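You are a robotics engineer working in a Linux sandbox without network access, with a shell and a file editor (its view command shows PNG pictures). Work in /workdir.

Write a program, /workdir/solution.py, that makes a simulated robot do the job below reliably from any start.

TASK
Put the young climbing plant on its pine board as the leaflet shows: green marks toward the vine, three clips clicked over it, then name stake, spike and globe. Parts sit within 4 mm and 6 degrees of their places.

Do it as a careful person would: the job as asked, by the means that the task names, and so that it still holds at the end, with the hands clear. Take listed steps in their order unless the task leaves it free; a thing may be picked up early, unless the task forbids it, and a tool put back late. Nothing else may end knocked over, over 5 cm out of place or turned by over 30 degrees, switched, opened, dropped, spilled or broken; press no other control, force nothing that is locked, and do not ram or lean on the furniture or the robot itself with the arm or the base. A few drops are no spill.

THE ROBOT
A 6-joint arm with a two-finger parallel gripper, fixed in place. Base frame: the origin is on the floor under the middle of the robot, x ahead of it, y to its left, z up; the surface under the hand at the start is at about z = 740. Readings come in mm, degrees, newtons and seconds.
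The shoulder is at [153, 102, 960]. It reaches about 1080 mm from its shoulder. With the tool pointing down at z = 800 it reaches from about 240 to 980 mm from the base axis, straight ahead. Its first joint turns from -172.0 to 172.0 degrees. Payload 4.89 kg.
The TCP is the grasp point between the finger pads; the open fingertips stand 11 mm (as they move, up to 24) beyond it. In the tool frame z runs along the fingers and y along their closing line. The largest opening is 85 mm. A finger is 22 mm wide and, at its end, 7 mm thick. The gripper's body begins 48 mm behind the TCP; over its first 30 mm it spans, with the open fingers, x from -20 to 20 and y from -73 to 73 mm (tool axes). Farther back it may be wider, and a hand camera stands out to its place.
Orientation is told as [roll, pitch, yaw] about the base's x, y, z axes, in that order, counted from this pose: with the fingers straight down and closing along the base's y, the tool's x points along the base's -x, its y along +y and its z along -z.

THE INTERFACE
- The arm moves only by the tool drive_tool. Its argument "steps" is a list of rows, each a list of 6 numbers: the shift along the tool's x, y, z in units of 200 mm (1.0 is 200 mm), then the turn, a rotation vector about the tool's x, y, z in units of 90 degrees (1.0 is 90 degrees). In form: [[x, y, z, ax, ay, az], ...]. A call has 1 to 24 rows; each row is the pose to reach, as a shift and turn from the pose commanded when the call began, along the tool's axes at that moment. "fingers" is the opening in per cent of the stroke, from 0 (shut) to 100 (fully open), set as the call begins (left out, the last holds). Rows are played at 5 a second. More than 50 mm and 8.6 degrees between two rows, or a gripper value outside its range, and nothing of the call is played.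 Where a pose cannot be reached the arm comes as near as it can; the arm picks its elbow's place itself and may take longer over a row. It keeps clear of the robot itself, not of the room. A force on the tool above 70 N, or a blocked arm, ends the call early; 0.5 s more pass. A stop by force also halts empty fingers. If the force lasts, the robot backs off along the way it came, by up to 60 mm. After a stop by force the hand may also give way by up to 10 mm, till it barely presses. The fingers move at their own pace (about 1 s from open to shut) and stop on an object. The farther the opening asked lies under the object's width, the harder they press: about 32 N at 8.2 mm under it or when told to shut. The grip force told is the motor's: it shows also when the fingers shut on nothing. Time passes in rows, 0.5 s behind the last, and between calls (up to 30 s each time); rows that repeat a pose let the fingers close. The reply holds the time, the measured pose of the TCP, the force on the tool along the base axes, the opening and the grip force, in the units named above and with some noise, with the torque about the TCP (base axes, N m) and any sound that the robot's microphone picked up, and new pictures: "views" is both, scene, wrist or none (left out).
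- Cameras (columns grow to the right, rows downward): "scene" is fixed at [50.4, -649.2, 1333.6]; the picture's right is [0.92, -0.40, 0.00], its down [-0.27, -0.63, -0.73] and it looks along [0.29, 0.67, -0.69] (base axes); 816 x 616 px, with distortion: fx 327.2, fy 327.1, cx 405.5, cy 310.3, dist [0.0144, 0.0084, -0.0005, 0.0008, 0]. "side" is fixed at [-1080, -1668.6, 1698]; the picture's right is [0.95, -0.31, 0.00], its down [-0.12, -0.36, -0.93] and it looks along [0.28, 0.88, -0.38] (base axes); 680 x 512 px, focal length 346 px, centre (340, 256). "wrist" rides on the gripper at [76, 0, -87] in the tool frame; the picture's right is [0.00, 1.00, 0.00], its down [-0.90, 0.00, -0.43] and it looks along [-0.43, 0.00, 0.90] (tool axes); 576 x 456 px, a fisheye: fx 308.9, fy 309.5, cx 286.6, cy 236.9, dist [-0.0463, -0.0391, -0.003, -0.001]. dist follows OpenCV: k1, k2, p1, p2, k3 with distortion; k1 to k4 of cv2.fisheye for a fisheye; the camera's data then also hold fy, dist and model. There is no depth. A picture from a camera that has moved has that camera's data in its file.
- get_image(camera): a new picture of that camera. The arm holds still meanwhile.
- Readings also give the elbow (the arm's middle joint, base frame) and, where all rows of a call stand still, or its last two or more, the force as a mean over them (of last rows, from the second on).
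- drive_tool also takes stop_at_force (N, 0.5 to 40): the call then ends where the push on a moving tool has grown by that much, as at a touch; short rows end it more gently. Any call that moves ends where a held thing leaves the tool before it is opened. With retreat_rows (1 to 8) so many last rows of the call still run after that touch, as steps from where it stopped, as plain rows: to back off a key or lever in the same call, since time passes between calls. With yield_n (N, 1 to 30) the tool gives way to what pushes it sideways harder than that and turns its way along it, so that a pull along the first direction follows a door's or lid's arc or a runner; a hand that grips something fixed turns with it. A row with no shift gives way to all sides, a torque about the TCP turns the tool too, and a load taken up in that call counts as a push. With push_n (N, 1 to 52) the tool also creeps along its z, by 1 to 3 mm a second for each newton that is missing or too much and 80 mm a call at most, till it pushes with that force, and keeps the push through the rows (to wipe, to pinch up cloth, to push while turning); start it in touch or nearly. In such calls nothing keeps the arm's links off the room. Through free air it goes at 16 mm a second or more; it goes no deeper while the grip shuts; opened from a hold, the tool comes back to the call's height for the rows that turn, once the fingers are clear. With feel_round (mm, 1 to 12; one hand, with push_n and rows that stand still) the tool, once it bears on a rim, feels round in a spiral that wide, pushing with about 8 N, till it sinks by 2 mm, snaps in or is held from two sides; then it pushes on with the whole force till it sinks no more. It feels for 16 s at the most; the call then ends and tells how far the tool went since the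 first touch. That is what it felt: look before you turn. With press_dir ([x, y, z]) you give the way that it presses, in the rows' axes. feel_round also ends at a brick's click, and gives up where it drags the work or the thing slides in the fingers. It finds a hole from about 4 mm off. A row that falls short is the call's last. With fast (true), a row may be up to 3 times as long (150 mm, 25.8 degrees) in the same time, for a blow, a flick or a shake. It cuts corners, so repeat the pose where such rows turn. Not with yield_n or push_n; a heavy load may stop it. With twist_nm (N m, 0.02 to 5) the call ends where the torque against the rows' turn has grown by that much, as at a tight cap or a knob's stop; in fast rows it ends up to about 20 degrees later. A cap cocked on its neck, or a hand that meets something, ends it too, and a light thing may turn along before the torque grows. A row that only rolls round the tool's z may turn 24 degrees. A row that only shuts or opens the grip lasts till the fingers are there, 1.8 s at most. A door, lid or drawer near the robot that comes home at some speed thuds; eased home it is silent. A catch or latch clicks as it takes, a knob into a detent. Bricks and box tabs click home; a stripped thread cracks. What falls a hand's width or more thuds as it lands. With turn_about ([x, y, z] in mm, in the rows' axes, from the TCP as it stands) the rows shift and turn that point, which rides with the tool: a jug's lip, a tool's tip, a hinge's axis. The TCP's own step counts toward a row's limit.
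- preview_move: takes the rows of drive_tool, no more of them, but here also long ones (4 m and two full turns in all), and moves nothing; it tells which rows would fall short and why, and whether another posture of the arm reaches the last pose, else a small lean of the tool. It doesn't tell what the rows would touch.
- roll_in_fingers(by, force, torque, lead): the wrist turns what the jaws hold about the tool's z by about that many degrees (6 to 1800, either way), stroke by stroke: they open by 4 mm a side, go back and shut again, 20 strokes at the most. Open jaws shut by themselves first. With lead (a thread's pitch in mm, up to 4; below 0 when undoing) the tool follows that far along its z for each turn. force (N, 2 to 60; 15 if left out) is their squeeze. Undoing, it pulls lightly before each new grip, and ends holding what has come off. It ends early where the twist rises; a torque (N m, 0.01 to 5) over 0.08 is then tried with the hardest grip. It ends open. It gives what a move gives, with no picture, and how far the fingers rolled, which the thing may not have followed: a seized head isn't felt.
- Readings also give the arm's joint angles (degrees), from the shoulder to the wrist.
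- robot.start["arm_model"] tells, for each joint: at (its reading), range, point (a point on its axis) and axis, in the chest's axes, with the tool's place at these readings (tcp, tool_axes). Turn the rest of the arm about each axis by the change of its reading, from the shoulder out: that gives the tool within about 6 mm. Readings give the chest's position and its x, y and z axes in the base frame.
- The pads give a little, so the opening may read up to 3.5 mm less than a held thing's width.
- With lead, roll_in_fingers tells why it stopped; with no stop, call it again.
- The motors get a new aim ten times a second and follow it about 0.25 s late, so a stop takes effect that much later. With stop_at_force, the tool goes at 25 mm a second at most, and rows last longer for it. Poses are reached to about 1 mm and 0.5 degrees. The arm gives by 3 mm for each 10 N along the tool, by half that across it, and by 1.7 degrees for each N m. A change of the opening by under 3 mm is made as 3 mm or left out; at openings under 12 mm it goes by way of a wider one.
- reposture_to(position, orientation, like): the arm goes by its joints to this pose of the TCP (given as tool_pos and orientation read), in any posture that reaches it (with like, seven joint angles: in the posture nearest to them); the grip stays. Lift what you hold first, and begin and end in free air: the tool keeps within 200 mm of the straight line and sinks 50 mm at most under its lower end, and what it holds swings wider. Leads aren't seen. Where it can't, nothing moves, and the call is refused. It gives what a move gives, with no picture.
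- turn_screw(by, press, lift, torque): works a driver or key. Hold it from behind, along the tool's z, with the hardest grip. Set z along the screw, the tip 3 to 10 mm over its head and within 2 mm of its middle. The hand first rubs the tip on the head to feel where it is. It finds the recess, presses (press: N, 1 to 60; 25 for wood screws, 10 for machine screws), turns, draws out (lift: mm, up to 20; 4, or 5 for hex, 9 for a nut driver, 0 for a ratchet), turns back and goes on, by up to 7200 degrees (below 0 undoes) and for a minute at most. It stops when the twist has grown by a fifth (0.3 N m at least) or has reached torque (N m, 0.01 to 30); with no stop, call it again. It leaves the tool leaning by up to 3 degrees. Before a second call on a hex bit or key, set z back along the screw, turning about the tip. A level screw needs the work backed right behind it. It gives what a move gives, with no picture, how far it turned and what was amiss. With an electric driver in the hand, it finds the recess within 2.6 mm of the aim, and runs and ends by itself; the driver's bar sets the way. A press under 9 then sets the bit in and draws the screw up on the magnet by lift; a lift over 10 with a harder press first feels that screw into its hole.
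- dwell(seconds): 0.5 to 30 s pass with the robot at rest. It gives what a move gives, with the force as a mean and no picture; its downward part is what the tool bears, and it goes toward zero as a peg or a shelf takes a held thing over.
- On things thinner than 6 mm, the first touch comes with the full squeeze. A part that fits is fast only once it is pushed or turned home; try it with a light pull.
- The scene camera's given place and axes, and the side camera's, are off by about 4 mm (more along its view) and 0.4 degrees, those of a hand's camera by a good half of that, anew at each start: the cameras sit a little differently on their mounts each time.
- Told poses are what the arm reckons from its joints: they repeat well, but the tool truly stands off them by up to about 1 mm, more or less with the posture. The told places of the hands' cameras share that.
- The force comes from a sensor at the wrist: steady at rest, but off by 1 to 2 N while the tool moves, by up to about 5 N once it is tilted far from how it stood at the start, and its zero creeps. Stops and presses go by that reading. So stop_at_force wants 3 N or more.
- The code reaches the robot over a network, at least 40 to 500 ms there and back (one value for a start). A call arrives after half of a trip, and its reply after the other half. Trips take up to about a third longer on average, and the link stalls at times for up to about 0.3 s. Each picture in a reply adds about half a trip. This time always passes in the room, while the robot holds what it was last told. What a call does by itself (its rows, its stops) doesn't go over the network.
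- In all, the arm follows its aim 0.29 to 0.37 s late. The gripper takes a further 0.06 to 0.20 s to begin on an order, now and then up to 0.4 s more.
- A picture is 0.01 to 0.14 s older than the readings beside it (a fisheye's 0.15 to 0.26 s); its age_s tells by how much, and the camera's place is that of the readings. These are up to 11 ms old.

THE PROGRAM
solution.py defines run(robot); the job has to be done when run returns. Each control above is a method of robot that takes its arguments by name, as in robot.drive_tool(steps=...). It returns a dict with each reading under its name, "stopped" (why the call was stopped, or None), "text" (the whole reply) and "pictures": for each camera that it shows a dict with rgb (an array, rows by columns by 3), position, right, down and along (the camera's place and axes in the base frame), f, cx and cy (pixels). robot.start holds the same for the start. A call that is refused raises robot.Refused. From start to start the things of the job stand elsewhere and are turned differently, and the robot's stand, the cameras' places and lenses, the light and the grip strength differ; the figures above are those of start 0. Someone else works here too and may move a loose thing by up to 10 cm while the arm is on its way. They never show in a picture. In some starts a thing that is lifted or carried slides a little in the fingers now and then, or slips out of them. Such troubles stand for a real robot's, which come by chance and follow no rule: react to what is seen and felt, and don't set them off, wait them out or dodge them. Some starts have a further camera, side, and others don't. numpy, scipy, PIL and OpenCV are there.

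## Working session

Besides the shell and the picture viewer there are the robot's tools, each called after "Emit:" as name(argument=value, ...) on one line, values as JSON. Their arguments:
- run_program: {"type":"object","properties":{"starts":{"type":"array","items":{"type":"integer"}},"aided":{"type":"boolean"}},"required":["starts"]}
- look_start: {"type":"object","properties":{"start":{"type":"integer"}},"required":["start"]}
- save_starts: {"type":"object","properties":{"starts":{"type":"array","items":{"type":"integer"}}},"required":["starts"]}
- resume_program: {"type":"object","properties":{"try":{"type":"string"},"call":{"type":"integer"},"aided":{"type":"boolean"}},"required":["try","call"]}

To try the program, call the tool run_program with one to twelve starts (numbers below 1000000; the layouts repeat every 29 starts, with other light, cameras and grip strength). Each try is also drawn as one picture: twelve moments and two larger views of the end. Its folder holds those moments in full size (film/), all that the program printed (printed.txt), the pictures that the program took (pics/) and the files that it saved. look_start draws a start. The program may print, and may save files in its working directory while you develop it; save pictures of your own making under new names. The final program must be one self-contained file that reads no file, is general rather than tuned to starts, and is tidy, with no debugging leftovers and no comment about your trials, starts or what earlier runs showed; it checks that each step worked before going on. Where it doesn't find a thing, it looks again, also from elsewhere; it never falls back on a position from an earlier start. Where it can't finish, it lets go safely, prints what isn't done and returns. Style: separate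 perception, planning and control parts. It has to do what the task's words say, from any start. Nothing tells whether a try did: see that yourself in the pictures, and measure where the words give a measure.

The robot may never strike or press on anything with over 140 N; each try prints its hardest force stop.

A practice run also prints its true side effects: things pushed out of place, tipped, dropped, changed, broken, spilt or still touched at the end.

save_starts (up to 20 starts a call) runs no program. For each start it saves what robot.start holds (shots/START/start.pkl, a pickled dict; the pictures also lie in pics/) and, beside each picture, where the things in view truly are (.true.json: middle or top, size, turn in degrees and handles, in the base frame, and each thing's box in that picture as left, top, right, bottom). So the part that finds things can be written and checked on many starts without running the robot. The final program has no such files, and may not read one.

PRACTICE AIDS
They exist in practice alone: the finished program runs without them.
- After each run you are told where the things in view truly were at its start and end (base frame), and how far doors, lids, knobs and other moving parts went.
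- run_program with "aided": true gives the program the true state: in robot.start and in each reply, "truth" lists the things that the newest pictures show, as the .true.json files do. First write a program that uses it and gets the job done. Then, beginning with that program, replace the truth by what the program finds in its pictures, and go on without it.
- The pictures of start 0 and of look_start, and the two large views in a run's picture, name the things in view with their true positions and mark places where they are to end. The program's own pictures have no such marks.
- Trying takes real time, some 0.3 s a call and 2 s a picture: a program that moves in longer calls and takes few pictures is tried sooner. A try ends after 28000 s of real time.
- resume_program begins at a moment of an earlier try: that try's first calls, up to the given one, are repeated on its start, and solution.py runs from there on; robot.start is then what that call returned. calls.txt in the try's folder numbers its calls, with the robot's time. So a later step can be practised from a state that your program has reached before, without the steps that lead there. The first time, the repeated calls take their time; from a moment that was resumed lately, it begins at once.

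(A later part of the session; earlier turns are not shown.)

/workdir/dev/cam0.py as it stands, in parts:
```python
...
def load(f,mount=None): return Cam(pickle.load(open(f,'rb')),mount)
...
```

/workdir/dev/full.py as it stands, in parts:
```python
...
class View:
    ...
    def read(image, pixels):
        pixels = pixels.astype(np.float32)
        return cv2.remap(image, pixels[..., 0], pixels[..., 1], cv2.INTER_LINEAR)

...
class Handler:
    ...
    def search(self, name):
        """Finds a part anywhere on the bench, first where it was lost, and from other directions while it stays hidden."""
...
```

```bash
cd /workdir && sed -n 77,100p runs/085_start138/printed.txt | cut -c1-200; echo ...; sed -n 226,262p runs/085_start138/printed.txt | cut -c1-200
```

```text
[107 234s] ===== plant cpu 50
[109 240s] track plant ok 0.77/126 e[ 1.5  0.6 -0.1] y-0.2 t0/0 look_closely<locate
[109 240s] PICK plant 0 tilt 0 room 34
[110 243s]  move grip<travel<pick F [-1.4 -1.3  0. ] w 24.5 g 0.1 p [503.6, 134.5, 931.9] 
[112 246s] track plant ok 0.72/101 e[ 0.5 -0.  -0. ] y-0.6 t0/0 pick<pick
[116 253s]  move line<pick<pick F [-1.7 -1.7  2.8] w 24.5 g 0.0 p [569.1, 184.5, 828.8] 
[117 255s]  move grip<pick<pick F [-1.3 -2.2  2.3] w 5.9 g 28.8 p [569.3, 184.6, 828.7] 
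[119 258s] weigh plant 0.71/85 e[ 0.5 -0.1  0.8] y-0.4 t1/0 d [ 0.7  0.2  0.5  0.3 -0.6  0.2] pick<pick
[122 270s] weigh plant 0.64/79 e[ 4.3 -3.6  1.2] y4.4 t3/5 d [-0.6 -2.6 -0.5 -2.4 -0.3 -0.7] insert<seat
[122 270s] track clip 2 ok 0.81/80 e[ 3.7 -0.4  0. ] y-0.7 t90/90 follow<insert
[122 270s] track pot ok 0.92/117 e[2.5 0.4 1.4] y0.3 t0/0 sight_seat<insert
[126 276s] weigh plant 0.44/86 e[ 3.8 -3.2  1. ] y4.2 t0/2 d [-0.6 -2.6 -0.5 -2.4 -0.3 -0.7] insert<seat
[126 276s] track pot ok 0.95/192 e[1.8 0.8 1.5] y0.3 t0/0 sight_seat<insert
[130 284s]  move line<insert<seat F [-3.2  0.6 -0.2] w 5.9 g 29.0 p [629.7, -109.2, 908.2] 
[131 286s]  move line<insert<seat F [-2.2  0.6  1.6] w 5.9 g 29.0 p [629.9, -108.8, 892.8] stopped in row 6: the force on the tool changed by as much as was aske
[132 288s]  move grip<release<insert F [-3.   0.5  0.9] w 20.0 g 0.1 p [629.8, -108.8, 892.8] 
[134 290s] track pot ok 0.89/188 e[2.1 0.5 1.4] y0.3 t0/0 sits<seat
[134 290s] track plant ok 0.6/89 e[ 1.7 -1.4  1.4] y1.2 t0/0 sits<seat
[134 290s] SITS plant True [1.8 3.1]
[134 290s] ===== clip 1 cpu 58
[137 299s] track clip 2 ok 0.98/171 e[ 0.7  0.2 -0.2] y-0.0 t90/90 follow<look_at
[137 299s] track clip 1 ok 0.91/139 e[-0.8  0.2  0.1] y-1.4 t90/90 look_closely<locate
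[137 299s] PICK clip 1 0 tilt 0 room 21
[138 302s]  move grip<travel<pick F [-0.2  0.3  0.2] w 25.6 g 0.0 p [482.6, -270.7, 841.8] 
...
[286 615s] track board ok 0.86/137 e[ 0.9 -0.7 -0.8] y-0.1 t90/90 sight_seat<click
[286 615s] track clip 3 ok 0.93/92 e[ 1.5 -1.2 -1.4] y0.3 t89/90 click<fit_clip
[290 622s]  move line<squeeze<click F [-0.3 -3.7  5. ] w 64.1 g 0.1 p [634.1, -79.3, 1066.5] 
[291 624s]  move grip<squeeze<click F [ 0.  -4.1  6.2] w 53.3 g 4.7 p [634.1, -79.2, 1066.8] 
[292 631s]  move grip<squeeze<click F [ 0.  -3.4  8.8] w 52.7 g 12.3 p [634.0, -78.9, 1067.1] 
[293 637s]  move grip<squeeze<click F [ 0.9 -3.7  9.7] w 51.7 g 25.3 p [633.9, -78.6, 1067.6]  heard: snap
[294 640s]  move grip<squeeze<click F [ 0.1 -3.7  4.8] w 63.5 g 0.0 p [634.2, -78.2, 1068.4] 
[295 642s] ===== stake cpu 89
[296 652s]  move travel<look_at<look_closely F [ 0.8 -1.1  0.9] w 85.1 g 0.0 p [426.8, -373.7, 882.5] 
[298 653s] track stake ok 0.93/143 e[-0.7  0.3 -0.2] y0.2 t6/7 look_closely<locate
[300 659s] track globe ok 0.98/55 e[ 1.7 -2.   0.2] y0.0 t0/0 follow<look_at
[300 659s] track stake ok 0.94/143 e[ 0.4 -0.8 -0.5] y-0.2 t7/7 look_closely<locate
[300 659s] PICK stake 1 tilt 0 room 46
[301 662s]  move grip<travel<pick F [-0.3 -0.5  0.8] w 59.2 g 0.1 p [417.3, -439.7, 877.4] 
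[302 666s]  move travel<pick<pick F [-1.4 -3.7  2.4] w 59.2 g 0.2 p [381.1, -419.5, 879.7] 
[303 666s] track stake ok 0.84/142 e[ 0.2 -1.1  0.3] y-0.4 t7/7 pick<pick
[307 673s]  move line<pick<pick F [-1.2 -3.   3.2] w 59.2 g 0.0 p [430.4, -419.1, 839.5] 
[308 675s]  move grip<pick<pick F [-2.1 -3.3  3.4] w 46.1 g 14.9 p [431.4, -418.9, 839.6] 
[310 678s] weigh stake 0.95/213 e[ 2.4 -0.9  0.7] y-0.7 t7/7 d [ 0.9  0.3 -0.9  0.1  0.2 -0.2] pick<pick
[311 683s]  move travel<seat F [-2.8 -0.2  0.6] w 46.1 g 14.9 p [569.4, -168.6, 973.7] 
[312 683s] weigh stake 0.95/213 e[1.  0.8 0.6] y-0.6 t0/0 d [ 0.9  0.3 -0.9  0.1  0.2 -0.2] insert<seat
[312 683s] track pot ok 0.87/163 e[ 2.  -0.7  1.9] y0.7 t0/0 sight_seat<insert
[319 691s] weigh stake 0.94/219 e[1.8 1.7 0.2] y-1.2 t0/1 d [ 0.9  0.3 -0.9  0.1  0.2 -0.2] insert<seat
[319 691s] track pot ok 0.84/184 e[ 1.9 -0.4  1.6] y0.6 t0/0 sight_seat<insert
[323 698s]  move line<insert<seat F [-2.8  0.3  1.8] w 46.1 g 14.9 p [577.5, -133.8, 939.3] 
[324 700s]  move line<insert<seat F [-1.9  1.9  2.2] w 46.1 g 15.1 p [576.6, -137.1, 925.0] 
[325 702s]  move line<insert<seat F [-3.8  0.9  2.3] w 46.1 g 14.8 p [576.7, -138.0, 911.6] stopped in row 6: the force on the tool changed by as much as was aske
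[326 703s]  move grip<release<insert F [-3.7  0.9  1.4] w 53.3 g 0.1 p [576.7, -137.9, 911.6] 
[328 706s] track pot ok 0.85/125 e[ 2.2 -0.5  1.7] y0.5 t0/0 sits<seat
[328 706s] track stake ok 0.97/111 e[ 1.2 -1.4  0.8] y0.0 t4/4 sits<seat
[330 709s] track spike ok 1.0/119 e[ 1.1  0.8 -0.2] y0.0 t0/0 follow<look_at
[330 709s] track pot ok 0.88/137 e[1.3 0.3 1.3] y0.4 t0/0 sits<seat
[330 709s] track stake ok 0.9/109 e[ 1.3 -1.2  0.9] y-2.8 t4/4 sits<seat
[330 709s] SITS stake True [2.8 5. ]
[330 709s] ===== spike cpu 96
[331 714s]  move travel<look_at<look_closely F [ 0.8 -0.6  0.7] w 85.1 g 0.1 p [532.2, -290.3, 886.3] 
[332 714s] track spike ok 0.98/126 e[-1.  -0.5  0.5] y0.0 t0/0 look_closely<locate
```

```bash
cd /workdir && cat src/70_handling.py
```

```text
# ======================================================================================
# Control: looking, picking and placing
# ======================================================================================

# Views for a close look: distance, heading and lean. The heading counts from a part's own where it has a front.
CLOSE_VIEWS = {"pot": [(220, 30, 0), (200, -50, 20)], "board": [(260, 0, 0)], "plant": [(250, 35, 25)],
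               "clip": [(190, 0, -10)], "stake": [(190, -40, 20), (190, 40, 20)],
               "spike": [(210, 40, 10)], "globe": [(220, 40, 10)]}
# Views for a second look at a part in the pot; the heading counts from the pot's.
SIDE_VIEWS = [(215, 45, 35), (215, -45, 35)]
# Headings, from its bearing, and leans of the views round a spot where a part may lie in any way.
ROUND_VIEWS = [(65, 20), (0, -15), (-65, 20)]
SOIL_VIEWS = [(50, 35), (0, 20), (-50, 35)]


class Handler:
    """Moves the hand about, keeps the scene up to date from its camera, and picks and places parts."""

    def __init__(self, robot):
        self.arm = Arm(robot)
        self.planner = Planner(Kinematics(robot.start))
        self.scene = Scene()
        self.origin, self.last_known, self.missed = None, {}, []
        self.lens = Lens(self.arm.pose.inverse() @ camera_pose(robot.start["pictures"]["wrist"]))

    @property
    def world(self):
        """The planner, up to date with the scene."""
        self.planner.learn(self.scene)
        return self.planner

    @property
    def known_world(self):
        """A planner that takes no heed of parts that are unaccounted for."""
        world = self.world.supposing(self.world.load)
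        world.floor = MAT_TOP
        return world

    def travel(self, goal, opening=None):
        """Goes to a pose round the obstacles. False where there is no way."""
        narrowing = opening is not None and opening < self.arm.opening - 1
        if narrowing:
            self.arm.grip(opening)
        if self.world.floor > max(MAT_TOP, self.arm.aim.p[2] - 30):
            self.rise()
        rows = self.world.path(self.arm.aim, goal, max(self.arm.opening, opening or 0))
        if rows is None:
            return False
        options = {} if opening is None or narrowing else {"fingers": opening / 0.85}
        if not self.arm.play(rows + [goal], **options):
            raise Trouble("the arm was held up")
        return True

    def rise(self):
        """Takes the hand up above everything, as straight as the known obstacles allow."""
        world, aim = self.known_world, self.arm.aim
        for reach, swing in ((np.clip(flat(aim.p), 400, 620), 0), (480, 0), (480, -25), (480, 25)):
            yaw = bearing(aim.p) + swing
            goal = Pose(reach * heading(yaw) + 1260 * Z, tool_axes(yaw))
            rows = world.room(goal, self.arm.opening) > 20 and world.path(aim, goal, self.arm.opening)
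            if rows and self.arm.play(rows + [goal]):
                return
        raise Trouble("found no way up")

    def back_out(self):
        """Goes back the way it came till the hand has room."""
        world = self.known_world
        self.arm.retrace(lambda pose: world.room(pose, self.arm.opening, plenty=13) > 12)

    def withdraw(self):
        """Draws the hand slowly out from under whatever may lean on it."""
        goal = withdrawal(self.known_world, self.arm.aim, self.arm.opening)
        if goal is None:
            self.back_out()
        else:
            self.arm.line(goal, 12, stop_at_force=7)

    def shed_plant(self):
        """Rises over an open part of the mat, and lays the plant down there for as long as it comes up on the hand."""
        arm, world = self.arm, self.known_world
        for high, low, aside in shedding_ways(world):
            up = arm.aim.shifted(170 * Z)
            if world.room_along([arm.aim, up, up], arm.opening) > 0:
                arm.line(up, 12)
            arm.play(world.path(arm.aim, high, arm.opening) or [], 15)
            first = arm.picture("scene"), arm.pose.p
            arm.line(arm.aim.shifted(120 * Z), 15)
            if not leaves_move_along(first, (arm.picture("scene"), arm.pose.p)):
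                return
            arm.line(low, 12, stop_at_force=7)
            arm.line(Pose((*aside.p[:2], arm.aim.p[2]), aside.R), 12, stop_at_force=7, fingers=100 * (arm.opening < 40))

    def look(self, target=None):
        """A picture from here, in which the held part is refitted and the other parts are checked."""
        view = View(self.arm.picture(), self.lens, self.arm.pose, self.arm.opening)
        if self.scene.held:
            self.scene.weigh(view)
        if self.scene.mat is not None:
            self.scene.follow(view, target)
        return view

    def look_at(self, point, distance, yaw, lean, target=None):
        """A picture of a point from the best free viewpoint near the wished one; None where there is none."""
        opening = None if self.scene.held else 85
        poses = viewpoints(self.world, point, distance, yaw, lean, opening or self.arm.opening)
        poses = (pose for pose in poses if target in (None, "pot") or self.scene.in_sight(target, pose(CAMERA_PLACE), point))
        for pose in itertools.islice(poses, 4):
            if self.travel(pose, opening):
                return self.look(target)
        return None

    def survey(self, swing=0.0):
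        """Pictures of the whole mat from above."""
        mat = self.scene.mat
        sides = sorted((-300, -100, 100, 300), reverse=bool(mat.local(self.arm.aim.p)[1] > 0))
        views = [self.look_at(mat((130, side, 0)), 530, mat.yaw + swing, 0) for side in sides]
        return [view for view in views if view]

    def look_round(self, name, point):
        """Pictures of a point from three sides, past what may hide it."""
        distance, pot = 190 + 0.8 * SHAPES[kind_of(name)].reach, self.scene.poses.get("pot")
        on_pot = name != "pot" and pot is not None and flat(point - pot.p) < POT_RADIUS and point[2] > pot.p[2] + SOIL - 20
        front, angles = (pot.yaw, SOIL_VIEWS) if on_pot else (bearing(point), ROUND_VIEWS)
        wishes = [(distance, front + yaw, lean) for yaw, lean in angles]
        views = [self.look_at(point, *wish, name) or self.look_at(point, *wish) for wish in wishes]
        return [view for view in views if view]

    def search(self, name):
        """Finds a part anywhere on the bench, first where it was lost, and from other directions while it stays hidden."""
        lost = self.last_known.pop(name, None)
        for swing in (0, -40, 40):
            views = self.survey(swing)
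            if lost is not None and not swing:
                views += self.look_round(name, lost)
            if views and self.scene.refind(name, views, [None] if lost is None else [lost, None]):
                return
        raise Trouble(f"could not find the {name}")

    def look_closely(self, name):
        """The usual close pictures of a part, and whether they all show it at its believed pose."""
        scene, views = self.scene, []
        in_pot = name in scene.potted or name == "pot" and scene.potted
        for distance, yaw, lean in SIDE_VIEWS if in_pot else CLOSE_VIEWS[kind_of(name)]:
            pose, point = scene.poses["pot" if in_pot else name], scene.landmark(name)
            front = pose.yaw if in_pot or name in ("plant", "stake") and pose.tilt < 30 else bearing(point)
            view = self.look_at(point, distance, front + yaw, lean, name)
            if view is not None:
                views.append(view)
                if not scene.track(name, views):
                    return [view], False
        return views, bool(views)

    def locate(self, name, thorough=False):
        """Close pictures that agree on where a part is; follows it where it has been moved or has fallen."""
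        scene = self.scene
        for _ in range(5):
            if name not in scene.poses:
                self.search(name)
            point = scene.landmark(name)
            views, seen = self.look_closely(name)
            if seen and scene.is_plain(name) and not thorough:
                return views
            if name in scene.potted:
                scene.potted.remove(name)
            if not seen and views and scene.find(name, views, point) and flat(scene.landmark(name) - point) > 12:
                continue
            views += self.look_round(name, point)
            share = scene.shares[name] if views and scene.track(name, views) else 0.0
            if not (views and scene.refind(name, views, [point], share)):
                self.search(name)
            elif flat(scene.landmark(name) - point) < 50:
                return views
        raise Trouble(f"could not get a clear look at the {name}")

    def options(self, name, grasps):
        """Ways to take a part; one in the pot only as it was put in."""
        part = self.scene.poses[name]
        if name not in self.scene.potted:
            return pick_options(self.world, name, part, grasps)
        front = seat_of(name, self.scene.poses).R[:, 0]
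        options = pick_options(self.world, name, part, grasps, PARTS)
        return [option for option in options if (part @ option[0]).R[:, 0] @ front > 0.97]

    def pick(self, name, views, options):
        """Grasps and lifts a part. False, with the hand clear and empty, where it wasn't there as expected."""
        scene, arm = self.scene, self.arm
        for stance, grasp, _ in sorted(options, key=lambda option: self.missed.count(option[1]) // 2)[:4]:
            planned = scene.poses[name]
            if self.travel(planned @ stance @ grasp.standoff, grasp.spread):
                break
        else:
            raise Trouble(f"found no way to the {name}")
        if not scene.track(name, views + [self.look(name)], 3.0):
            self.missed.append(grasp)
            return False
        if planned.gap_to(scene.poses[name])[0] > 6:
            return False
        part, standoff = scene.poses[name] @ stance, arm.aim
        tool = part @ grasp.pose
        if self.world.supposing(**{name: None}).room(tool, grasp.spread, ["floor", *scene.potted, "pot"]) < 0:
            return False
        arm.settle(tool.toward(part @ grasp.standoff, 0.35))
        arm.line(tool.backed(-grasp.dip), 5, stop_at_force=5)
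        if arm.pose.gap_to(tool)[0] > 3 or not -grasp.give < arm.grip(grasp.shut) - grasp.width < 2.5:
            self.missed.append(grasp)
            arm.grip(grasp.spread)
            arm.line(standoff, 12)
            return False
        self.missed.clear()
        arm.watch_grip(grasp.shut, grasp.width - grasp.give)
        scene.lifted(name, grasp.pose.inverse(), grasp in GRASPS["clip"])
        self.origin = part
        if not arm.line(lift_of(self.world, arm.aim, upward_of(name, part), arm.opening), 10):
            raise Trouble(f"the {name} did not come up")
        self.look()
        return True

    def take(self, name):
        """Picks a part up in a grasp that can seat it, first shifting it or its neighbour where need be."""
        misses = 0
        for _ in range(7):
            views = self.locate(name, thorough=misses > 1)
            seat = seat_of(name, self.scene.poses)
            grasps = [grasp for grasp in GRASPS[kind_of(name)] if entry_room(self.world, name, seat, grasp) > 0]
            options = self.options(name, grasps)
            if best_room(options) < ROOMY and self.make_room(name, best_room(options), views):
                continue
            if not options:
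                raise Trouble(f"the {name} cannot be grasped where it is")
            if self.pick(name, views, options):
                return
            misses += 1
        raise Trouble(f"could not pick up the {name}")

    def make_room(self, name, room, views=None):
        """Tries to move a hemmed-in or fallen part, or its neighbour, to a better place. False if that would not help."""
        scene = self.scene
        other = name not in scene.potted and part_to_shift(self.world, name, scene.loose, room)
        if other:
            views = views if views and other == name else self.locate(other)
            options = shifting_options(self.world, other, scene.poses[other])
            if options and self.pick(other, views, options):
                self.set_aside()
        return bool(other)

    def set_aside(self):
        """Stands the held part up, or lays it on a free spot, or else back where it was."""
        scene, name = self.scene, self.scene.held
        seats = (seat for ready in ((True, False) if name == "plant" else (True,))
                 for seat in itertools.islice(standing_seats(self.world, name, scene.hold, self.arm.opening, ready), 6))
        seat = next((seat for seat in seats if self.travel(self.tool_for(seat @ STOWING.outside[0]))), None)
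        if seat and self.insert(STOWING, functools.partial(self.sight_stand, scene.mat.inverse() @ seat), potted=False):
            return
        may_lie = kind_of(name) in STANCES
        spots = free_spots(self.world, scene.poses["pot"], name, scene.hold, self.arm.opening) if may_lie else ()
        if not any(self.put_down(spot) for spot in itertools.chain(itertools.islice(spots, 6), [self.origin])):
            raise Trouble(f"found no place to put down the {name}")

    def sight_stand(self, stand, view):
        """A seat in a holder on the mat, from a fresh fit of that holder."""
        self.scene.fit_holders(view, self.scene.mat(stand.p))
        return self.scene.mat @ stand

    def put_down(self, spot):
        """Lowers the held part till it bears, and lets go. False where the way isn't free."""
        scene, arm = self.scene, self.arm
        upward = upward_of(scene.held, spot)
        if not self.travel(self.tool_for(spot.shifted(50 * upward))):
            return False
        self.look()
        if self.world.supposing().room(self.tool_for(spot), arm.opening + 14, ["floor"]) < 1:
            return False
        arm.settle(self.tool_for(spot.shifted(35 * upward)))
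        arm.line(self.tool_for(spot), 5, stop_at_force=4)
        arm.release(arm.opening + 14)
        scene.released(arm.pose @ scene.hold)
        arm.line(arm.aim.backed(55), 12)
        return True

    def tool_for(self, part):
        """The tool pose that brings the held part to a pose."""
        return part @ self.scene.hold.inverse()

    def insert(self, entry, sight, potted=True):
        """From the first pose of an entry, leads the held part to the seat that `sight` gives, and lets go of it there.

        False where it does not go in.
        """
        scene, arm = self.scene, self.arm
        seat = sight(self.look())
        if not self.can_lead(seat, entry):
            return False
        for pose in entry.outside[1:]:
            arm.settle(self.tool_for(seat @ pose))
        for nudge in entry.nudges:
            seat = sight(self.look())
            if not self.can_lead(seat, entry):
                return False
            passed = [self.tool_for(seat @ entry.outside[-1].shifted(nudge))]
            arm.settle(passed[0])
            for pose in entry.inside:
                if not arm.line(self.tool_for(seat @ pose.shifted(nudge)), 4, stop_at_force=4.5):
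                    break
                passed.append(arm.aim)
            if self.is_home(seat, entry, sight):
                part = arm.pose @ scene.hold
                arm.release(arm.opening + entry.slack)
                scene.released(part, potted)
                arm.line(entry.way_out(arm.aim, seat), 12)
                return True
            for pose in passed[::-1]:
                arm.line(pose, 6)
        return False

    def can_lead(self, seat, entry):
        """Whether the part still sits in the fingers so that it can be led to a seat, with the arm's links free."""
        if self.scene.sagging:
            return False
        world = self.world.supposing()
        tools = [self.tool_for(seat @ pose) for pose in (entry.outside[-1], entry.inside[-1])]
        postures = [world.kin.joints(tool, 4) for tool in tools]
        return all(q is not None and world.room(tool, self.arm.opening, list(world.things), q, 1) > 0
                   for tool, q in zip(tools, postures))

    def is_home(self, seat, entry, sight):
        """Whether the held part has gone deep enough; a clip is looked at for that."""
        if self.scene.held not in CLIPS:
            return entry.home[0] < seat.local((self.arm.pose @ self.scene.hold).p)[2] < entry.home[1]
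        x, y, z = sight(self.look()).local((self.arm.pose @ self.scene.hold).p)
        return x > -6 and abs(y) < 2 and abs(z) < 3
```

```bash
cd /workdir && cat src/37_scene.py
```

```text
# ======================================================================================
# Perception: what is believed of the parts
# ======================================================================================

# The share of a part's edges that a picture has to show.
CONVINCING = {"pot": 0.55, "board": 0.5, "plant": 0.45, "clip": 0.55, "stake": 0.55, "spike": 0.55, "globe": 0.55}
FAINT = 0.38
# The share from which on a close look leaves no doubt.
CLEAR = {"pot": 0.0, "board": 0.8, "plant": 0.68, "clip": 0.8, "stake": 0.7, "spike": 0.75, "globe": 0.75}
# How far the filled pot, and each part in it, may stray along and about its own axes.
PLAY = {"pot": (0.4, 0.4, 0.4, 0.02, 0.02, 0.3), "board": (0.8, 0.8, 0.4, 0.8, 0.8, 0.6),
        "plant": (1.0, 1.0, 2.0, 1.0, 0.3, 4.0), "clip": (2.5, 1.0, 1.0, 2, 2, 3), "stake": (0.5, 0.5, 0.3, 0.7, 1.0, 2.0),
        "spike": (0.4, 0.4, 0.8, 0.7, 0.7, 0.01), "globe": (0.6, 0.6, 1.0, 1.5, 1.5, 0.01)}


def convincing(name, sighting):
    """Whether the newest view of a sighting bears it out."""
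    return sighting.counts[-1] >= 12 and sighting.shares[-1] >= CONVINCING[kind_of(name)]


def unspun(pose):
    """The pose of a round part without the turn about its own axis, which can't be seen."""
    yaw = bearing(pose.R[:, 2])
    return Pose(pose.p, rot_z(yaw) @ rot_y(pose.tilt) @ rot_z(-yaw if pose.tilt < 30 else 0))


def tab_drop(view, clip, least, most):
    """How far the end face of a clip's tab is seen below its place."""
    drops, merit = np.arange(least, most, 0.1), 1.0
    for edge in (7, -7):
        points = np.stack(np.broadcast_arrays(-21.0, np.linspace(-3.5, 3.5, 8)[:, None], edge - drops), axis=-1)
        above, below = (view.read(view.rgb, view.project(clip(points + side * Z))).mean(axis=0) + 14 for side in (0.3, -0.3))
        merit = merit * np.linalg.norm(np.log(above / below), axis=1)
    return drops[np.argmax(merit)]


class Scene:
    """The believed poses of the mat and the parts, and of the part in the hand."""

    def __init__(self):
        self.mat, self.leaflet = None, None
        self.poses, self.shares = {}, {}
        self.potted = []
        self.held, self.hold = None, None
        self.by_tab, self.level_hold = False, None

    @property
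    def loose(self):
        return {name: pose for name, pose in self.poses.items() if name not in self.potted}

    @property
    def sagging(self):
        """Whether the held clip has drooped too far to be led into a notch."""
        return self.by_tab and self.level_hold.gap_to(self.hold)[1] > 7

    def screens(self, *names):
        """The things that may hide the named parts."""
        things = [(SHAPES[kind_of(other)], pose) for other, pose in self.poses.items() if other not in names]
        return things + [(SHAPES[name], pose) for name, pose in (("holders", self.mat), ("leaflet", self.leaflet)) if pose]

    def in_sight(self, name, eye, target):
        return not any(shape.hides(pose.local(eye), pose.local([target]))[0] for shape, pose in self.screens(name))

    def centre(self, name):
        return self.poses[name](SHAPES[kind_of(name)].centre)

    def landmark(self, name):
        """The point of a part that is best looked at."""
        return self.poses[name]({"pot": (0, 0, SOIL), "plant": (15, 0, 70)}.get(name, SHAPES[kind_of(name)].centre))

    def place(self, name, pose):
        """Notes a part's pose; it takes along what has been put into it."""
        for other in [other for other in self.potted if parent_of(other) == name]:
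            self.place(other, pose @ self.poses[name].inverse() @ self.poses[other])
        if name in CLIPS and pose.tilt > 90:
            pose = pose @ Pose(R=rot_x(180))
        self.poses[name] = unspun(pose) if name in ROUND else pose

    def accept(self, name, sighting):
        self.place(name, sighting.pose)
        self.shares[name] = sighting.share

    def is_usual(self, name, pose):
        """Whether a pose is one of those in which a part usually rests."""
        local = self.mat.inverse() @ pose
        if name == "stake" and local.gap_to(STAKE_IN_HOLDER)[0] < 8:
            return True
        return any(abs(local.p[2] - ground(local.p) - rest.p[2]) < 2.5 and abs(local.tilt - rest.tilt) < 4
                   for rest, _, _ in RESTS[kind_of(name)])

    def is_plain(self, name):
        """Whether a part is in the pot, or was last seen clearly and resting as usual."""
        return name in self.potted or self.shares[name] >= CLEAR[kind_of(name)] and self.is_usual(name, self.poses[name])

    def swap(self, one, other):
        for known in (self.poses, self.shares):
            known[one], known[other] = known[other], known[one]

    def lifted(self, name, hold, by_tab):
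        self.held, self.hold = name, hold
        self.by_tab, self.level_hold = by_tab, None
        self.forget(name)

    def released(self, pose, potted=False):
        """Notes where the held part was let go; None where that is unknown."""
        if pose is not None:
            self.place(self.held, pose)
        self.potted += [self.held] * potted
        self.held, self.hold = None, None

    def forget(self, name):
        del self.poses[name]
        self.potted = [other for other in self.potted if other != name]

    def fit_mat(self, views, slack):
        freedom = (15, 15, 0.01, 0.01, 0.01, 2)
        self.mat = fit_shape(SHAPES["mat"], views, self.mat, freedom, self.screens(), slack).pose

    def fit_holders(self, view, near):
        """Corrects the mat's place by the holders that a close view shows near a point."""
        others = [screen for screen in self.screens() if screen[0] is not SHAPES["holders"]]
        sighting = fit_shape(SHAPES["holders"], [view], self.mat, (4, 4, 0.01, 0.01, 0.01, 0.2), others, 5.0, Pose(near))
        if sighting.count >= 12 and sighting.share > 0.5:
            self.mat = sighting.pose

    def fit(self, name, views, guess, freedom, slack=4.0, frame=None):
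        return fit_shape(SHAPES[kind_of(name)], views, guess, freedom, self.screens(name), slack, frame)

    def fit_resting(self, name, views, guess, slack=5.0):
        """Fits a part that rests on the bench, level if that explains the views, else at any slant."""
        kind = kind_of(name)
        pivot = Pose(guess.p if guess.tilt < 30 else guess(SHAPES[kind].centre))
        beside = (np.abs(self.mat.local(pivot.p)[:2]) - MAT_HALF).max()
        lying = self._lying_like(kind, guess)
        if lying:
            best = self.fit(name, views, lying, (8, 8, 0.1, 0.2, 0.2, 8), slack, Pose(lying(SHAPES[kind].centre)))
        elif guess.tilt > 30 or kind == "stake":
            best = self.fit(name, views, guess, (6, 6, 1.0, 3, 3, 8), slack, pivot)
        else:
            height = MAT_TOP - MAT_THICK * (beside > 0) + RESTS[kind][0][0].p[2]
            level = Pose.upright(*guess.p[:2], height, guess.yaw)
            if name == "pot" and self.potted:
                return self.fit_filled_pot(views, level, slack)
            best = self.fit(name, views, level, (8, 8, 0.4, 0.1, 0.1, 8), slack, Pose(level.p))
        odd = kind == "clip" and beside > -25 or not self.is_usual(name, guess)
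        if name != "pot" and (odd or best.share < (0.65 if len(views) == 1 else CLEAR[kind])):
            for start in (guess, best.pose):
                other = self.fit(name, views, start, (8, 8, 4, 10, 10, 8), slack, pivot)
                best = other if other.share > best.share + (0.02 if odd else 0.1) else best
        return best

    def _lying_like(self, kind, pose):
        """The way in which a small part lies plainly on the mat or the bench, where that is close to a pose."""
        middle = self.mat.local(pose(SHAPES[kind].centre))
        height = ground(middle)
        for rest, _, _ in RESTS[kind] if kind in ("stake",) + ROUND and height in (0, -MAT_THICK) else ():
            lying = Pose((0, 0, height), rot_z(bearing(pose.R[:, 2]) - self.mat.yaw)) @ rest
            error = middle - lying(SHAPES[kind].centre)
            if rest.tilt > 30 and abs(error[2]) < 7 and np.abs(np.abs(pose.R[2]) - np.abs(rest.R[2])).max() < 0.2:
                return self.mat @ lying.shifted(error * (1, 1, 0))
        return None

    def fit_filled_pot(self, views, guess, slack):
        """Fits the pot together with what stands in it."""
        within = {name: self.poses["pot"].inverse() @ self.poses[name] for name in ["pot"] + self.potted}
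        pieces = [(material, pose(corners)) for name, pose in within.items() for material, corners in PIECES[kind_of(name)]]
        return fit_shape(Shape(pieces), views, guess, (8, 8, 0.1, 0.02, 0.02, 8), self.screens(*within), slack)

    def track(self, name, views, slack=5.0):
        """Refits a part near its believed pose. False where the newest view doesn't show it there."""
        guess = self.poses[name]
        if name in self.potted:
            guess = guess if name == "plant" else seat_of(name, self.poses)
            sighting = self.fit(name, views, guess, PLAY[kind_of(name)], slack)
        elif name == "pot" and self.potted:
            steady = Pose.upright(*guess.p[:2], MAT_TOP, guess.yaw)
            sighting = self.fit(name, views, steady, PLAY["pot"], min(slack, 3.0))
            if sighting.share < 0.75:
                moved = self.fit(name, views, self.fit_resting(name, views, guess, 7.0).pose, PLAY["pot"], 2.0)
                sighting = moved if moved.count > 60 and moved.share > sighting.share + 0.1 else sighting
        else:
            sighting = self.fit_resting(name, views, guess, slack)
        if not convincing(name, sighting):
            sighting = None if name in self.potted else self._second_opinion(name, views[-1], sighting)
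        if sighting:
            self.accept(name, sighting)
        return sighting is not None

    def _second_opinion(self, name, view, sighting):
        """Upholds a doubtful sighting where the newest view alone agrees with it or, as in glare, shows nothing better."""
        if sighting.counts[-1] < 12:
            return None
        rival = self.fit(name, [view], sighting.pose, (10, 10, 0.5, 0.5, 0.5, 10), 10.0, Pose(sighting.pose.p))
        if convincing(name, rival) and np.all(np.less(rival.pose.gap_to(sighting.pose), (3, 4))):
            return rival
        return sighting if sighting.shares[-1] > max(FAINT, rival.share - 0.15) else None

    def find(self, name, views, near=None, bar=0.0):
        """Searches the whole bench, or round a point, for a part that rests as usual; its share has to beat `bar`."""
        kind = kind_of(name)
        chart = Chart(views, self.mat, *self._area(name, near), 2.5, self.screens(name))
        count = 8 if kind in ("clip", "stake") else 3
        guesses = [(score, guess) for score, guess in chart.guesses(kind, count) if score > 0.25]
        if kind == "stake":
            guesses.insert(0, (0.6, self.mat @ STAKE_IN_HOLDER))
        if name == "pot" and self.potted:
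            guesses += [(score, Pose(guess.p, self.poses["pot"].R @ rot_z(turn)))
                        for score, guess in guesses for turn in (0, 10, -10, 22, -22)]
        fit = functools.partial(self.fit_resting, name, views, slack=7.0)
        return self._choose(name, guesses, fit, max(bar, CONVINCING[kind] + 0.1))

    def find_fallen(self, name, views, near=None, bar=0.0):
        """Searches for a part that may lie in any way and on anything; its share has to beat `bar`."""
        kind = kind_of(name)
        middle, half = self._area(name, near)
        top = 420 if near is not None or kind in ("board", "plant") else 160
        low, high = np.append(middle - half, -MAT_THICK), np.append(middle + half, top)
        volume = Volume(views, self.mat, low, high, self.screens(name))

        def fit(guess):
            return self.fit(name, views, guess, np.full(6, 8.0), 7.0, Pose(guess(SHAPES[kind].centre)))

        return self._choose(name, volume.guesses(kind, 8), fit, max(bar, 0.6), enough=2.0)

    def refind(self, name, views, places, share=0.0):
        """Searches round some places (None: anywhere) for the pose, upright or fallen, that beats `share` by most."""
        ways = (self.find, self.find_fallen) if name != "pot" and len(views) > 1 else (self.find,)
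        for near, find in itertools.product(places, ways):
            if share < CLEAR[kind_of(name)] + 0.05 and find(name, views, near, share + 0.04):
                share = self.shares[name]
        return share > 0

    def _area(self, name, near):
        """The middle and the half sides of the area to be searched, in the mat's frame."""
        if near is None:
            return np.array([20, 0]), np.array([260, 560])
        return self.mat.local(near)[:2], np.full(2, 140 + SHAPES[kind_of(name)].reach)

    def _choose(self, name, guesses, fit, bar, enough=1.5):
        """Accepts the best of the fitted guesses that shows enough of its edges, above the bench and at a free place."""
        best, found = 0.0, None
        for score, guess in guesses:
            if best < min(enough, score + 1) and not self._taken(name, guess):
                sighting = fit(guess)
                points = self.mat.local(sighting.pose(BLOBS[kind_of(name)].points))
                over_bench = np.all(np.abs(points[:, :2]) < np.add(MAT_HALF, 30), axis=1)
                sunk = points[over_bench, 2].min(initial=0) < -MAT_THICK - 6
                if (sighting.count >= 15 and sighting.share >= bar and score + sighting.share > best
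                        and not sunk and not self._taken(name, sighting.pose)):
                    best, found = score + sighting.share, sighting
        if found:
            self.accept(name, found)
        return found is not None

    def _taken(self, name, pose):
        """Whether the leaflet or another part is already known to be there."""
        centre = pose(SHAPES[kind_of(name)].centre)
        if self.leaflet and self.leaflet.local(centre)[0] > -5 and abs(self.leaflet.local(centre)[1]) < 235:
            return True
        return any(np.linalg.norm(self.centre(other) - centre) < 18 for other in self.poses if other != name)

    def follow(self, view, but=None):
        """Looks for the small loose parts that are no longer where this view should show them."""
        for name in [name for name in self.loose if name != but and name in CLIPS + ROUND]:
            matches = Matches(view, SHAPES[kind_of(name)], self.poses[name], self.screens(name), 3)
            near = np.linalg.norm(self.centre(name) - view.pose.p) < 400
            if near and matches.count >= 30 and matches.share() < 0.3 and not self.track(name, [view]):
                self.find(name, [view], self.centre(name), bar=0.8)

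    def weigh(self, view):
        """Refits the part in the hand, which may have slid."""
        self.hold = self._drooped_hold(view) if self.by_tab else self._fitted_hold(view)
        view.screens.append((SHAPES[kind_of(self.held)], view.tool @ self.hold))

    def _drooped_hold(self, view):
        """A clip that is held by its tab comes up level; after that it can only droop, round a line behind the tab."""
        if self.level_hold is None:
            self.level_hold = self.hold @ Pose(-tab_drop(view, view.tool @ self.hold, -1.0, 1.0) * Z)
        drop = max(tab_drop(view, view.tool @ self.level_hold, -1.0, 5.0) - 0.1, 0.0)
        return self.level_hold @ Pose(-1.85 * drop * Z, rot_y(3.0 * drop))

    def _fitted_hold(self, view):
        shape, guess = SHAPES[kind_of(self.held)], view.tool @ self.hold
        frame = view.tool @ Pose((0, 0, 14))

        def merit(sighting):
            slide = sighting.pose(guess.local(frame.p)) - frame.p
            return sighting.share - 0.03 * flat(slide) - 0.012 * abs(slide[2]) - 0.005 * sighting.pose.gap_to(guess)[1]

        best = fit_shape(shape, [view], guess, np.ones(6), slack=0.0)
        near = fit_shape(shape, [view], guess, (1.0, 0.3, 1.0, 0.7, 1.0, 0.7), slack=2.5, frame=frame)
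        best = near if near.share > best.share + (-0.02 if self.held == "globe" else 0.04) else best
        if best.share < 0.75:
            starts = [frame.nudged((0, 0, 0, 0, tilt, 0)) @ frame.inverse() @ guess for tilt in (0, -8, 8)]
            slid = max((fit_shape(shape, [view], start, (reach, 0.6, reach, 2, 12, 2), slack=9.0, frame=frame)
                        for start in starts for reach in (2.5, 8)), key=merit)
            best = slid if merit(slid) > merit(best) + 0.08 else best
        return view.tool.inverse() @ best.pose if convincing(self.held, best) else self.hold
```

```bash
cd /workdir; cat > v/t60.py <<'E'
import sys,glob,pickle,re,numpy as np
W=lambda a:(a+180)%360-180
for r in sys.argv[1:]:
  for d in sorted(glob.glob(f'/workdir/runs/{r}_start*')):
    try: m=pickle.load(open(d+'/meta.pkl','rb'))
    except Exception as e: continue
    last={}
    for k in sorted(k for k in m if isinstance(k,int)):
        for t in m[k]['truth'] or []:
            last[t['name']]=t
    g=lambda s:[t for n,t in last.items() if s in n][0]
    pot,b,p,s=g('nursery'),g('pine'),g('climbing'),g('name')
    txt=open(d+'/printed.txt').read()
    est=re.findall(r'SITS plant (\w+) \[(.*?)\]',txt)
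    wp=[l for l in txt.splitlines() if 'weigh plant' in l]
    print(d[-12:],'board',W(b['yaw']-pot['yaw']),b['tilt'],'plant',W(p['yaw']-pot['yaw']),p['tilt'],'stake',W(s['yaw']-pot['yaw']),s['tilt'],est,[re.search(r'y(\S+) t(\S+)',l).group(0) for l in wp if re.search(r'y(\S+) t(\S+)',l)][-3:])
E
python3 v/t60.py 063 078 083 085
```

```text
063_start100 board 0.0 90 plant 0.0 0 stake -180.0 6 [('True', '1.2 1.6')] ['y0.4 t1/0', 'y0.4 t0/1', 'y0.0 t0/1']
063_start101 board 0.0 90 plant 0.0 0 stake 0.0 4 [('True', '2.8 1.6')] ['y0.7 t1/0', 'y0.9 t0/1', 'y0.5 t0/1']
063_start102 board 0.0 90 plant -1.0 0 stake 0.0 4 [('True', '1.3 1.1')] ['y0.7 t0/0', 'y0.6 t1/2', 'y1.1 t0/1']
063_start103 board 0.0 90 plant 0.0 0 stake 0.0 3 [('True', '2.1 1.3')] ['y-0.3 t0/0', 'y-0.2 t0/0', 'y-0.7 t0/0']
063_start104 board 0.0 90 plant 1.0 0 stake 0.0 4 [('True', '2.7 3.8')] ['y0.3 t1/0', 'y0.2 t1/1', 'y-0.2 t0/1']
063_start105 board 0.0 90 plant 0.0 0 stake 0.0 4 [('True', '1.6 1.9')] ['y0.8 t1/0', 'y0.4 t0/1', 'y-0.2 t1/1']
063_start106 board 0.0 90 plant 0.0 0 stake 0.0 4 [('True', '1.9 2.9')] ['y-0.3 t1/0', 'y0.6 t0/1', 'y-0.1 t0/1']
063_start107 board 0.0 90 plant 1.0 0 stake 0.0 4 [('True', '1.4 2.2')] ['y0.1 t1/0', 'y-0.8 t0/1', 'y-0.3 t0/1']
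063_start108 board 0.0 90 plant 1.0 0 stake 1.0 4 [('True', '1.5 1.2')] ['y0.2 t0/0', 'y0.4 t0/1', 'y0.4 t0/1']
063_start109 board 0.0 90 plant 0.0 0 stake 0.0 4 [('True', '1.8 1.3')] ['y-0.0 t0/0', 'y0.5 t5/6', 'y-0.4 t1/1']
063_start110 board 1.0 90 plant 0.0 0 stake 0.0 3 [('True', '2.  2.6')] ['y0.7 t0/0', 'y0.4 t0/1', 'y0.4 t0/1']
063_start111 board 1.0 90 plant 0.0 0 stake 0.0 4 [('True', '1.8 1.8')] ['y0.2 t1/0', 'y0.4 t0/1', 'y0.3 t0/1']
078_start112 board 0.0 90 plant -1.0 0 stake 1.0 4 [('True', '1.3 1.1')] ['y0.9 t2/0', 'y1.0 t0/1', 'y1.0 t0/1']
078_start113 board 0.0 90 plant -5.0 0 stake -51.0 5 [('True', '3.1 1.4')] ['y0.4 t1/0', 'y1.0 t2/3', 'y1.3 t0/2']
078_start114 board 0.0 90 plant 1.0 0 stake 0.0 3 [('True', '1.7 1.8')] ['y1.0 t1/0', 'y-0.3 t0/1', 'y-0.3 t0/2']
078_start115 board 1.0 90 plant 3.0 0 stake 0.0 4 [('True', '2.3 3.1')] ['y-0.4 t1/0', 'y-0.6 t3/4', 'y-1.3 t0/2']
078_start116 board 0.0 90 plant 1.0 0 stake 0.0 4 [('True', '0.5 1. ')] ['y0.4 t1/0', 'y0.2 t0/1', 'y0.2 t0/2']
078_start117 board 1.0 90 plant 1.0 0 stake 0.0 4 [('True', '1.6 0.3')] ['y-0.1 t0/0', 'y-0.3 t0/0', 'y-0.4 t0/0']
078_start118 board 0.0 90 plant 0.0 0 stake 0.0 2 [('True', '2.7 0.9')] ['y-0.1 t0/1', 'y-0.3 t2/2', 'y0.2 t0/0']
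078_start119 board 0.0 85 plant 6.0 11 stake -63.0 7 [('True', '3.1 2.1')] ['y0.3 t1/0', 'y0.6 t0/1', 'y0.2 t0/1']
078_start120 board 0.0 90 plant 0.0 0 stake 0.0 3 [('True', '0.9 0.5')] ['y0.3 t1/0', 'y0.4 t0/1', 'y1.2 t0/1']
078_start121 board 1.0 90 plant 0.0 0 stake 0.0 4 [('True', '2.4 1.1')] ['y0.1 t1/0', 'y0.3 t0/1', 'y-0.2 t0/1']
078_start122 board 0.0 90 plant 1.0 0 stake 0.0 4 [('True', '1.  0.9')] ['y-0.5 t1/0', 'y-0.0 t0/1', 'y-0.0 t0/1']
078_start123 board 1.0 90 plant 0.0 0 stake 0.0 4 [('True', '2.3 4.5')] ['y0.7 t0/0', 'y-0.0 t0/0', 'y-0.0 t0/1']
083_start124 board 0.0 90 plant -1.0 0 stake 0.0 4 [('True', '1.2 1.7')] ['y0.3 t1/0', 'y0.0 t0/1', 'y0.0 t0/1']
083_start125 board 0.0 90 plant 0.0 0 stake 1.0 4 [('True', '1.8 1.9')] ['y0.8 t1/0', 'y0.9 t1/1', 'y0.9 t1/0']
083_start126 board 1.0 90 plant 0.0 0 stake 0.0 4 [('True', '1.5 3.2')] ['y-0.4 t2/2', 'y-0.6 t0/0', 'y-0.4 t1/1']
083_start127 board 0.0 90 plant 0.0 0 stake 0.0 3 [('True', '1.3 1.7')] ['y-0.1 t1/0', 'y0.5 t0/1', 'y-0.0 t0/1']
083_start128 board 1.0 90 plant 0.0 0 stake 0.0 4 [('True', '2.4 1.5')] ['y0.7 t0/0', 'y1.2 t0/0', 'y1.0 t0/1']
083_start129 board 1.0 90 plant -3.0 0 stake 1.0 4 [('True', '1.7 1.3')] ['y-0.0 t1/0', 'y-0.3 t0/1', 'y-0.5 t1/1']
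083_start130 board 0.0 90 plant 0.0 0 stake 0.0 2 [('True', '1.5 2.2')] ['y0.4 t1/0', 'y-0.2 t0/1', 'y0.8 t0/1']
083_start131 board 0.0 90 plant 0.0 0 stake 0.0 4 [('True', '1.4 2.6')] ['y0.0 t1/0', 'y-0.0 t0/0', 'y-0.0 t0/1']
083_start132 board 0.0 90 plant 1.0 0 stake 0.0 4 [('True', '0.7 1.2')] ['y-0.6 t0/0', 'y-1.5 t2/3', 'y-0.8 t1/1']
083_start133 board 1.0 90 plant -1.0 0 stake 1.0 4 [('True', '1.3 1.8')] ['y0.8 t1/0', 'y0.7 t1/1', 'y1.0 t1/1']
083_start134 board 0.0 90 plant 0.0 0 stake 0.0 3 [('True', '1.5 0.8')] ['y0.1 t0/0', 'y0.0 t0/0', 'y0.8 t1/1']
083_start135 board 0.0 90 plant 0.0 0 stake 0.0 4 [('True', '1.2 1. ')] ['y-0.4 t1/0', 'y-0.4 t0/1', 'y-0.4 t0/1']
085_start136 board 1.0 90 plant 1.0 0 stake 0.0 4 [('True', '0.1 1.5')] ['y0.2 t0/0', 'y0.1 t0/0', 'y0.6 t0/0']
085_start137 board 0.0 90 plant 0.0 0 stake -1.0 3 [('True', '2.1 0.4')] ['y-0.3 t3/4', 'y0.0 t1/1', 'y0.1 t0/1']
085_start138 board 3.0 90 plant -4.0 0 stake 1.0 4 [('True', '1.8 3.1')] ['y-0.4 t1/0', 'y4.4 t3/5', 'y4.2 t0/2']
085_start139 board 0.0 90 plant 0.0 0 stake 0.0 4 [('True', '1.  2.8')] ['y0.8 t0/0', 'y0.9 t0/1', 'y-0.3 t1/0']
085_start140 board 1.0 90 plant 0.0 0 stake 0.0 4 [('True', '1.8 1.2')] ['y0.0 t1/0', 'y1.3 t2/2', 'y0.9 t0/1']
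085_start141 board 1.0 90 plant 1.0 0 stake 0.0 4 [('True', '1.4 0.8')] ['y-0.1 t1/0', 'y-0.6 t2/2', 'y-0.5 t0/0']
085_start142 board 0.0 90 plant 3.0 0 stake -179.0 4 [('True', '1.  2.3')] ['y-2.0 t5/5', 'y-1.5 t0/1', 'y-1.4 t0/1']
085_start143 board 0.0 90 plant 0.0 0 stake 0.0 4 [('True', '1.9 1.1')] ['y-0.4 t1/0', 'y0.3 t0/1', 'y0.3 t0/1']
085_start144 board 0.0 90 plant 0.0 0 stake 0.0 4 [('True', '1.8 0.8')] ['y-0.2 t1/0', 'y0.1 t1/1', 'y0.1 t0/1']
085_start145 board 0.0 90 plant 0.0 0 stake 0.0 4 [('True', '1.5 2. ')] ['y0.3 t1/0', 'y0.3 t0/0', 'y-0.2 t0/0']
085_start146 board 0.0 90 plant 2.0 0 stake 1.0 4 [('True', '1.1 1.4')] ['y0.4 t1/1', 'y0.4 t0/1', 'y-0.3 t2/2']
085_start158 board 0.0 90 plant 0.0 0 stake 0.0 4 [('True', '1.6 0.7')] ['y0.6 t1/0', 'y0.2 t0/1', 'y0.2 t0/1']
```

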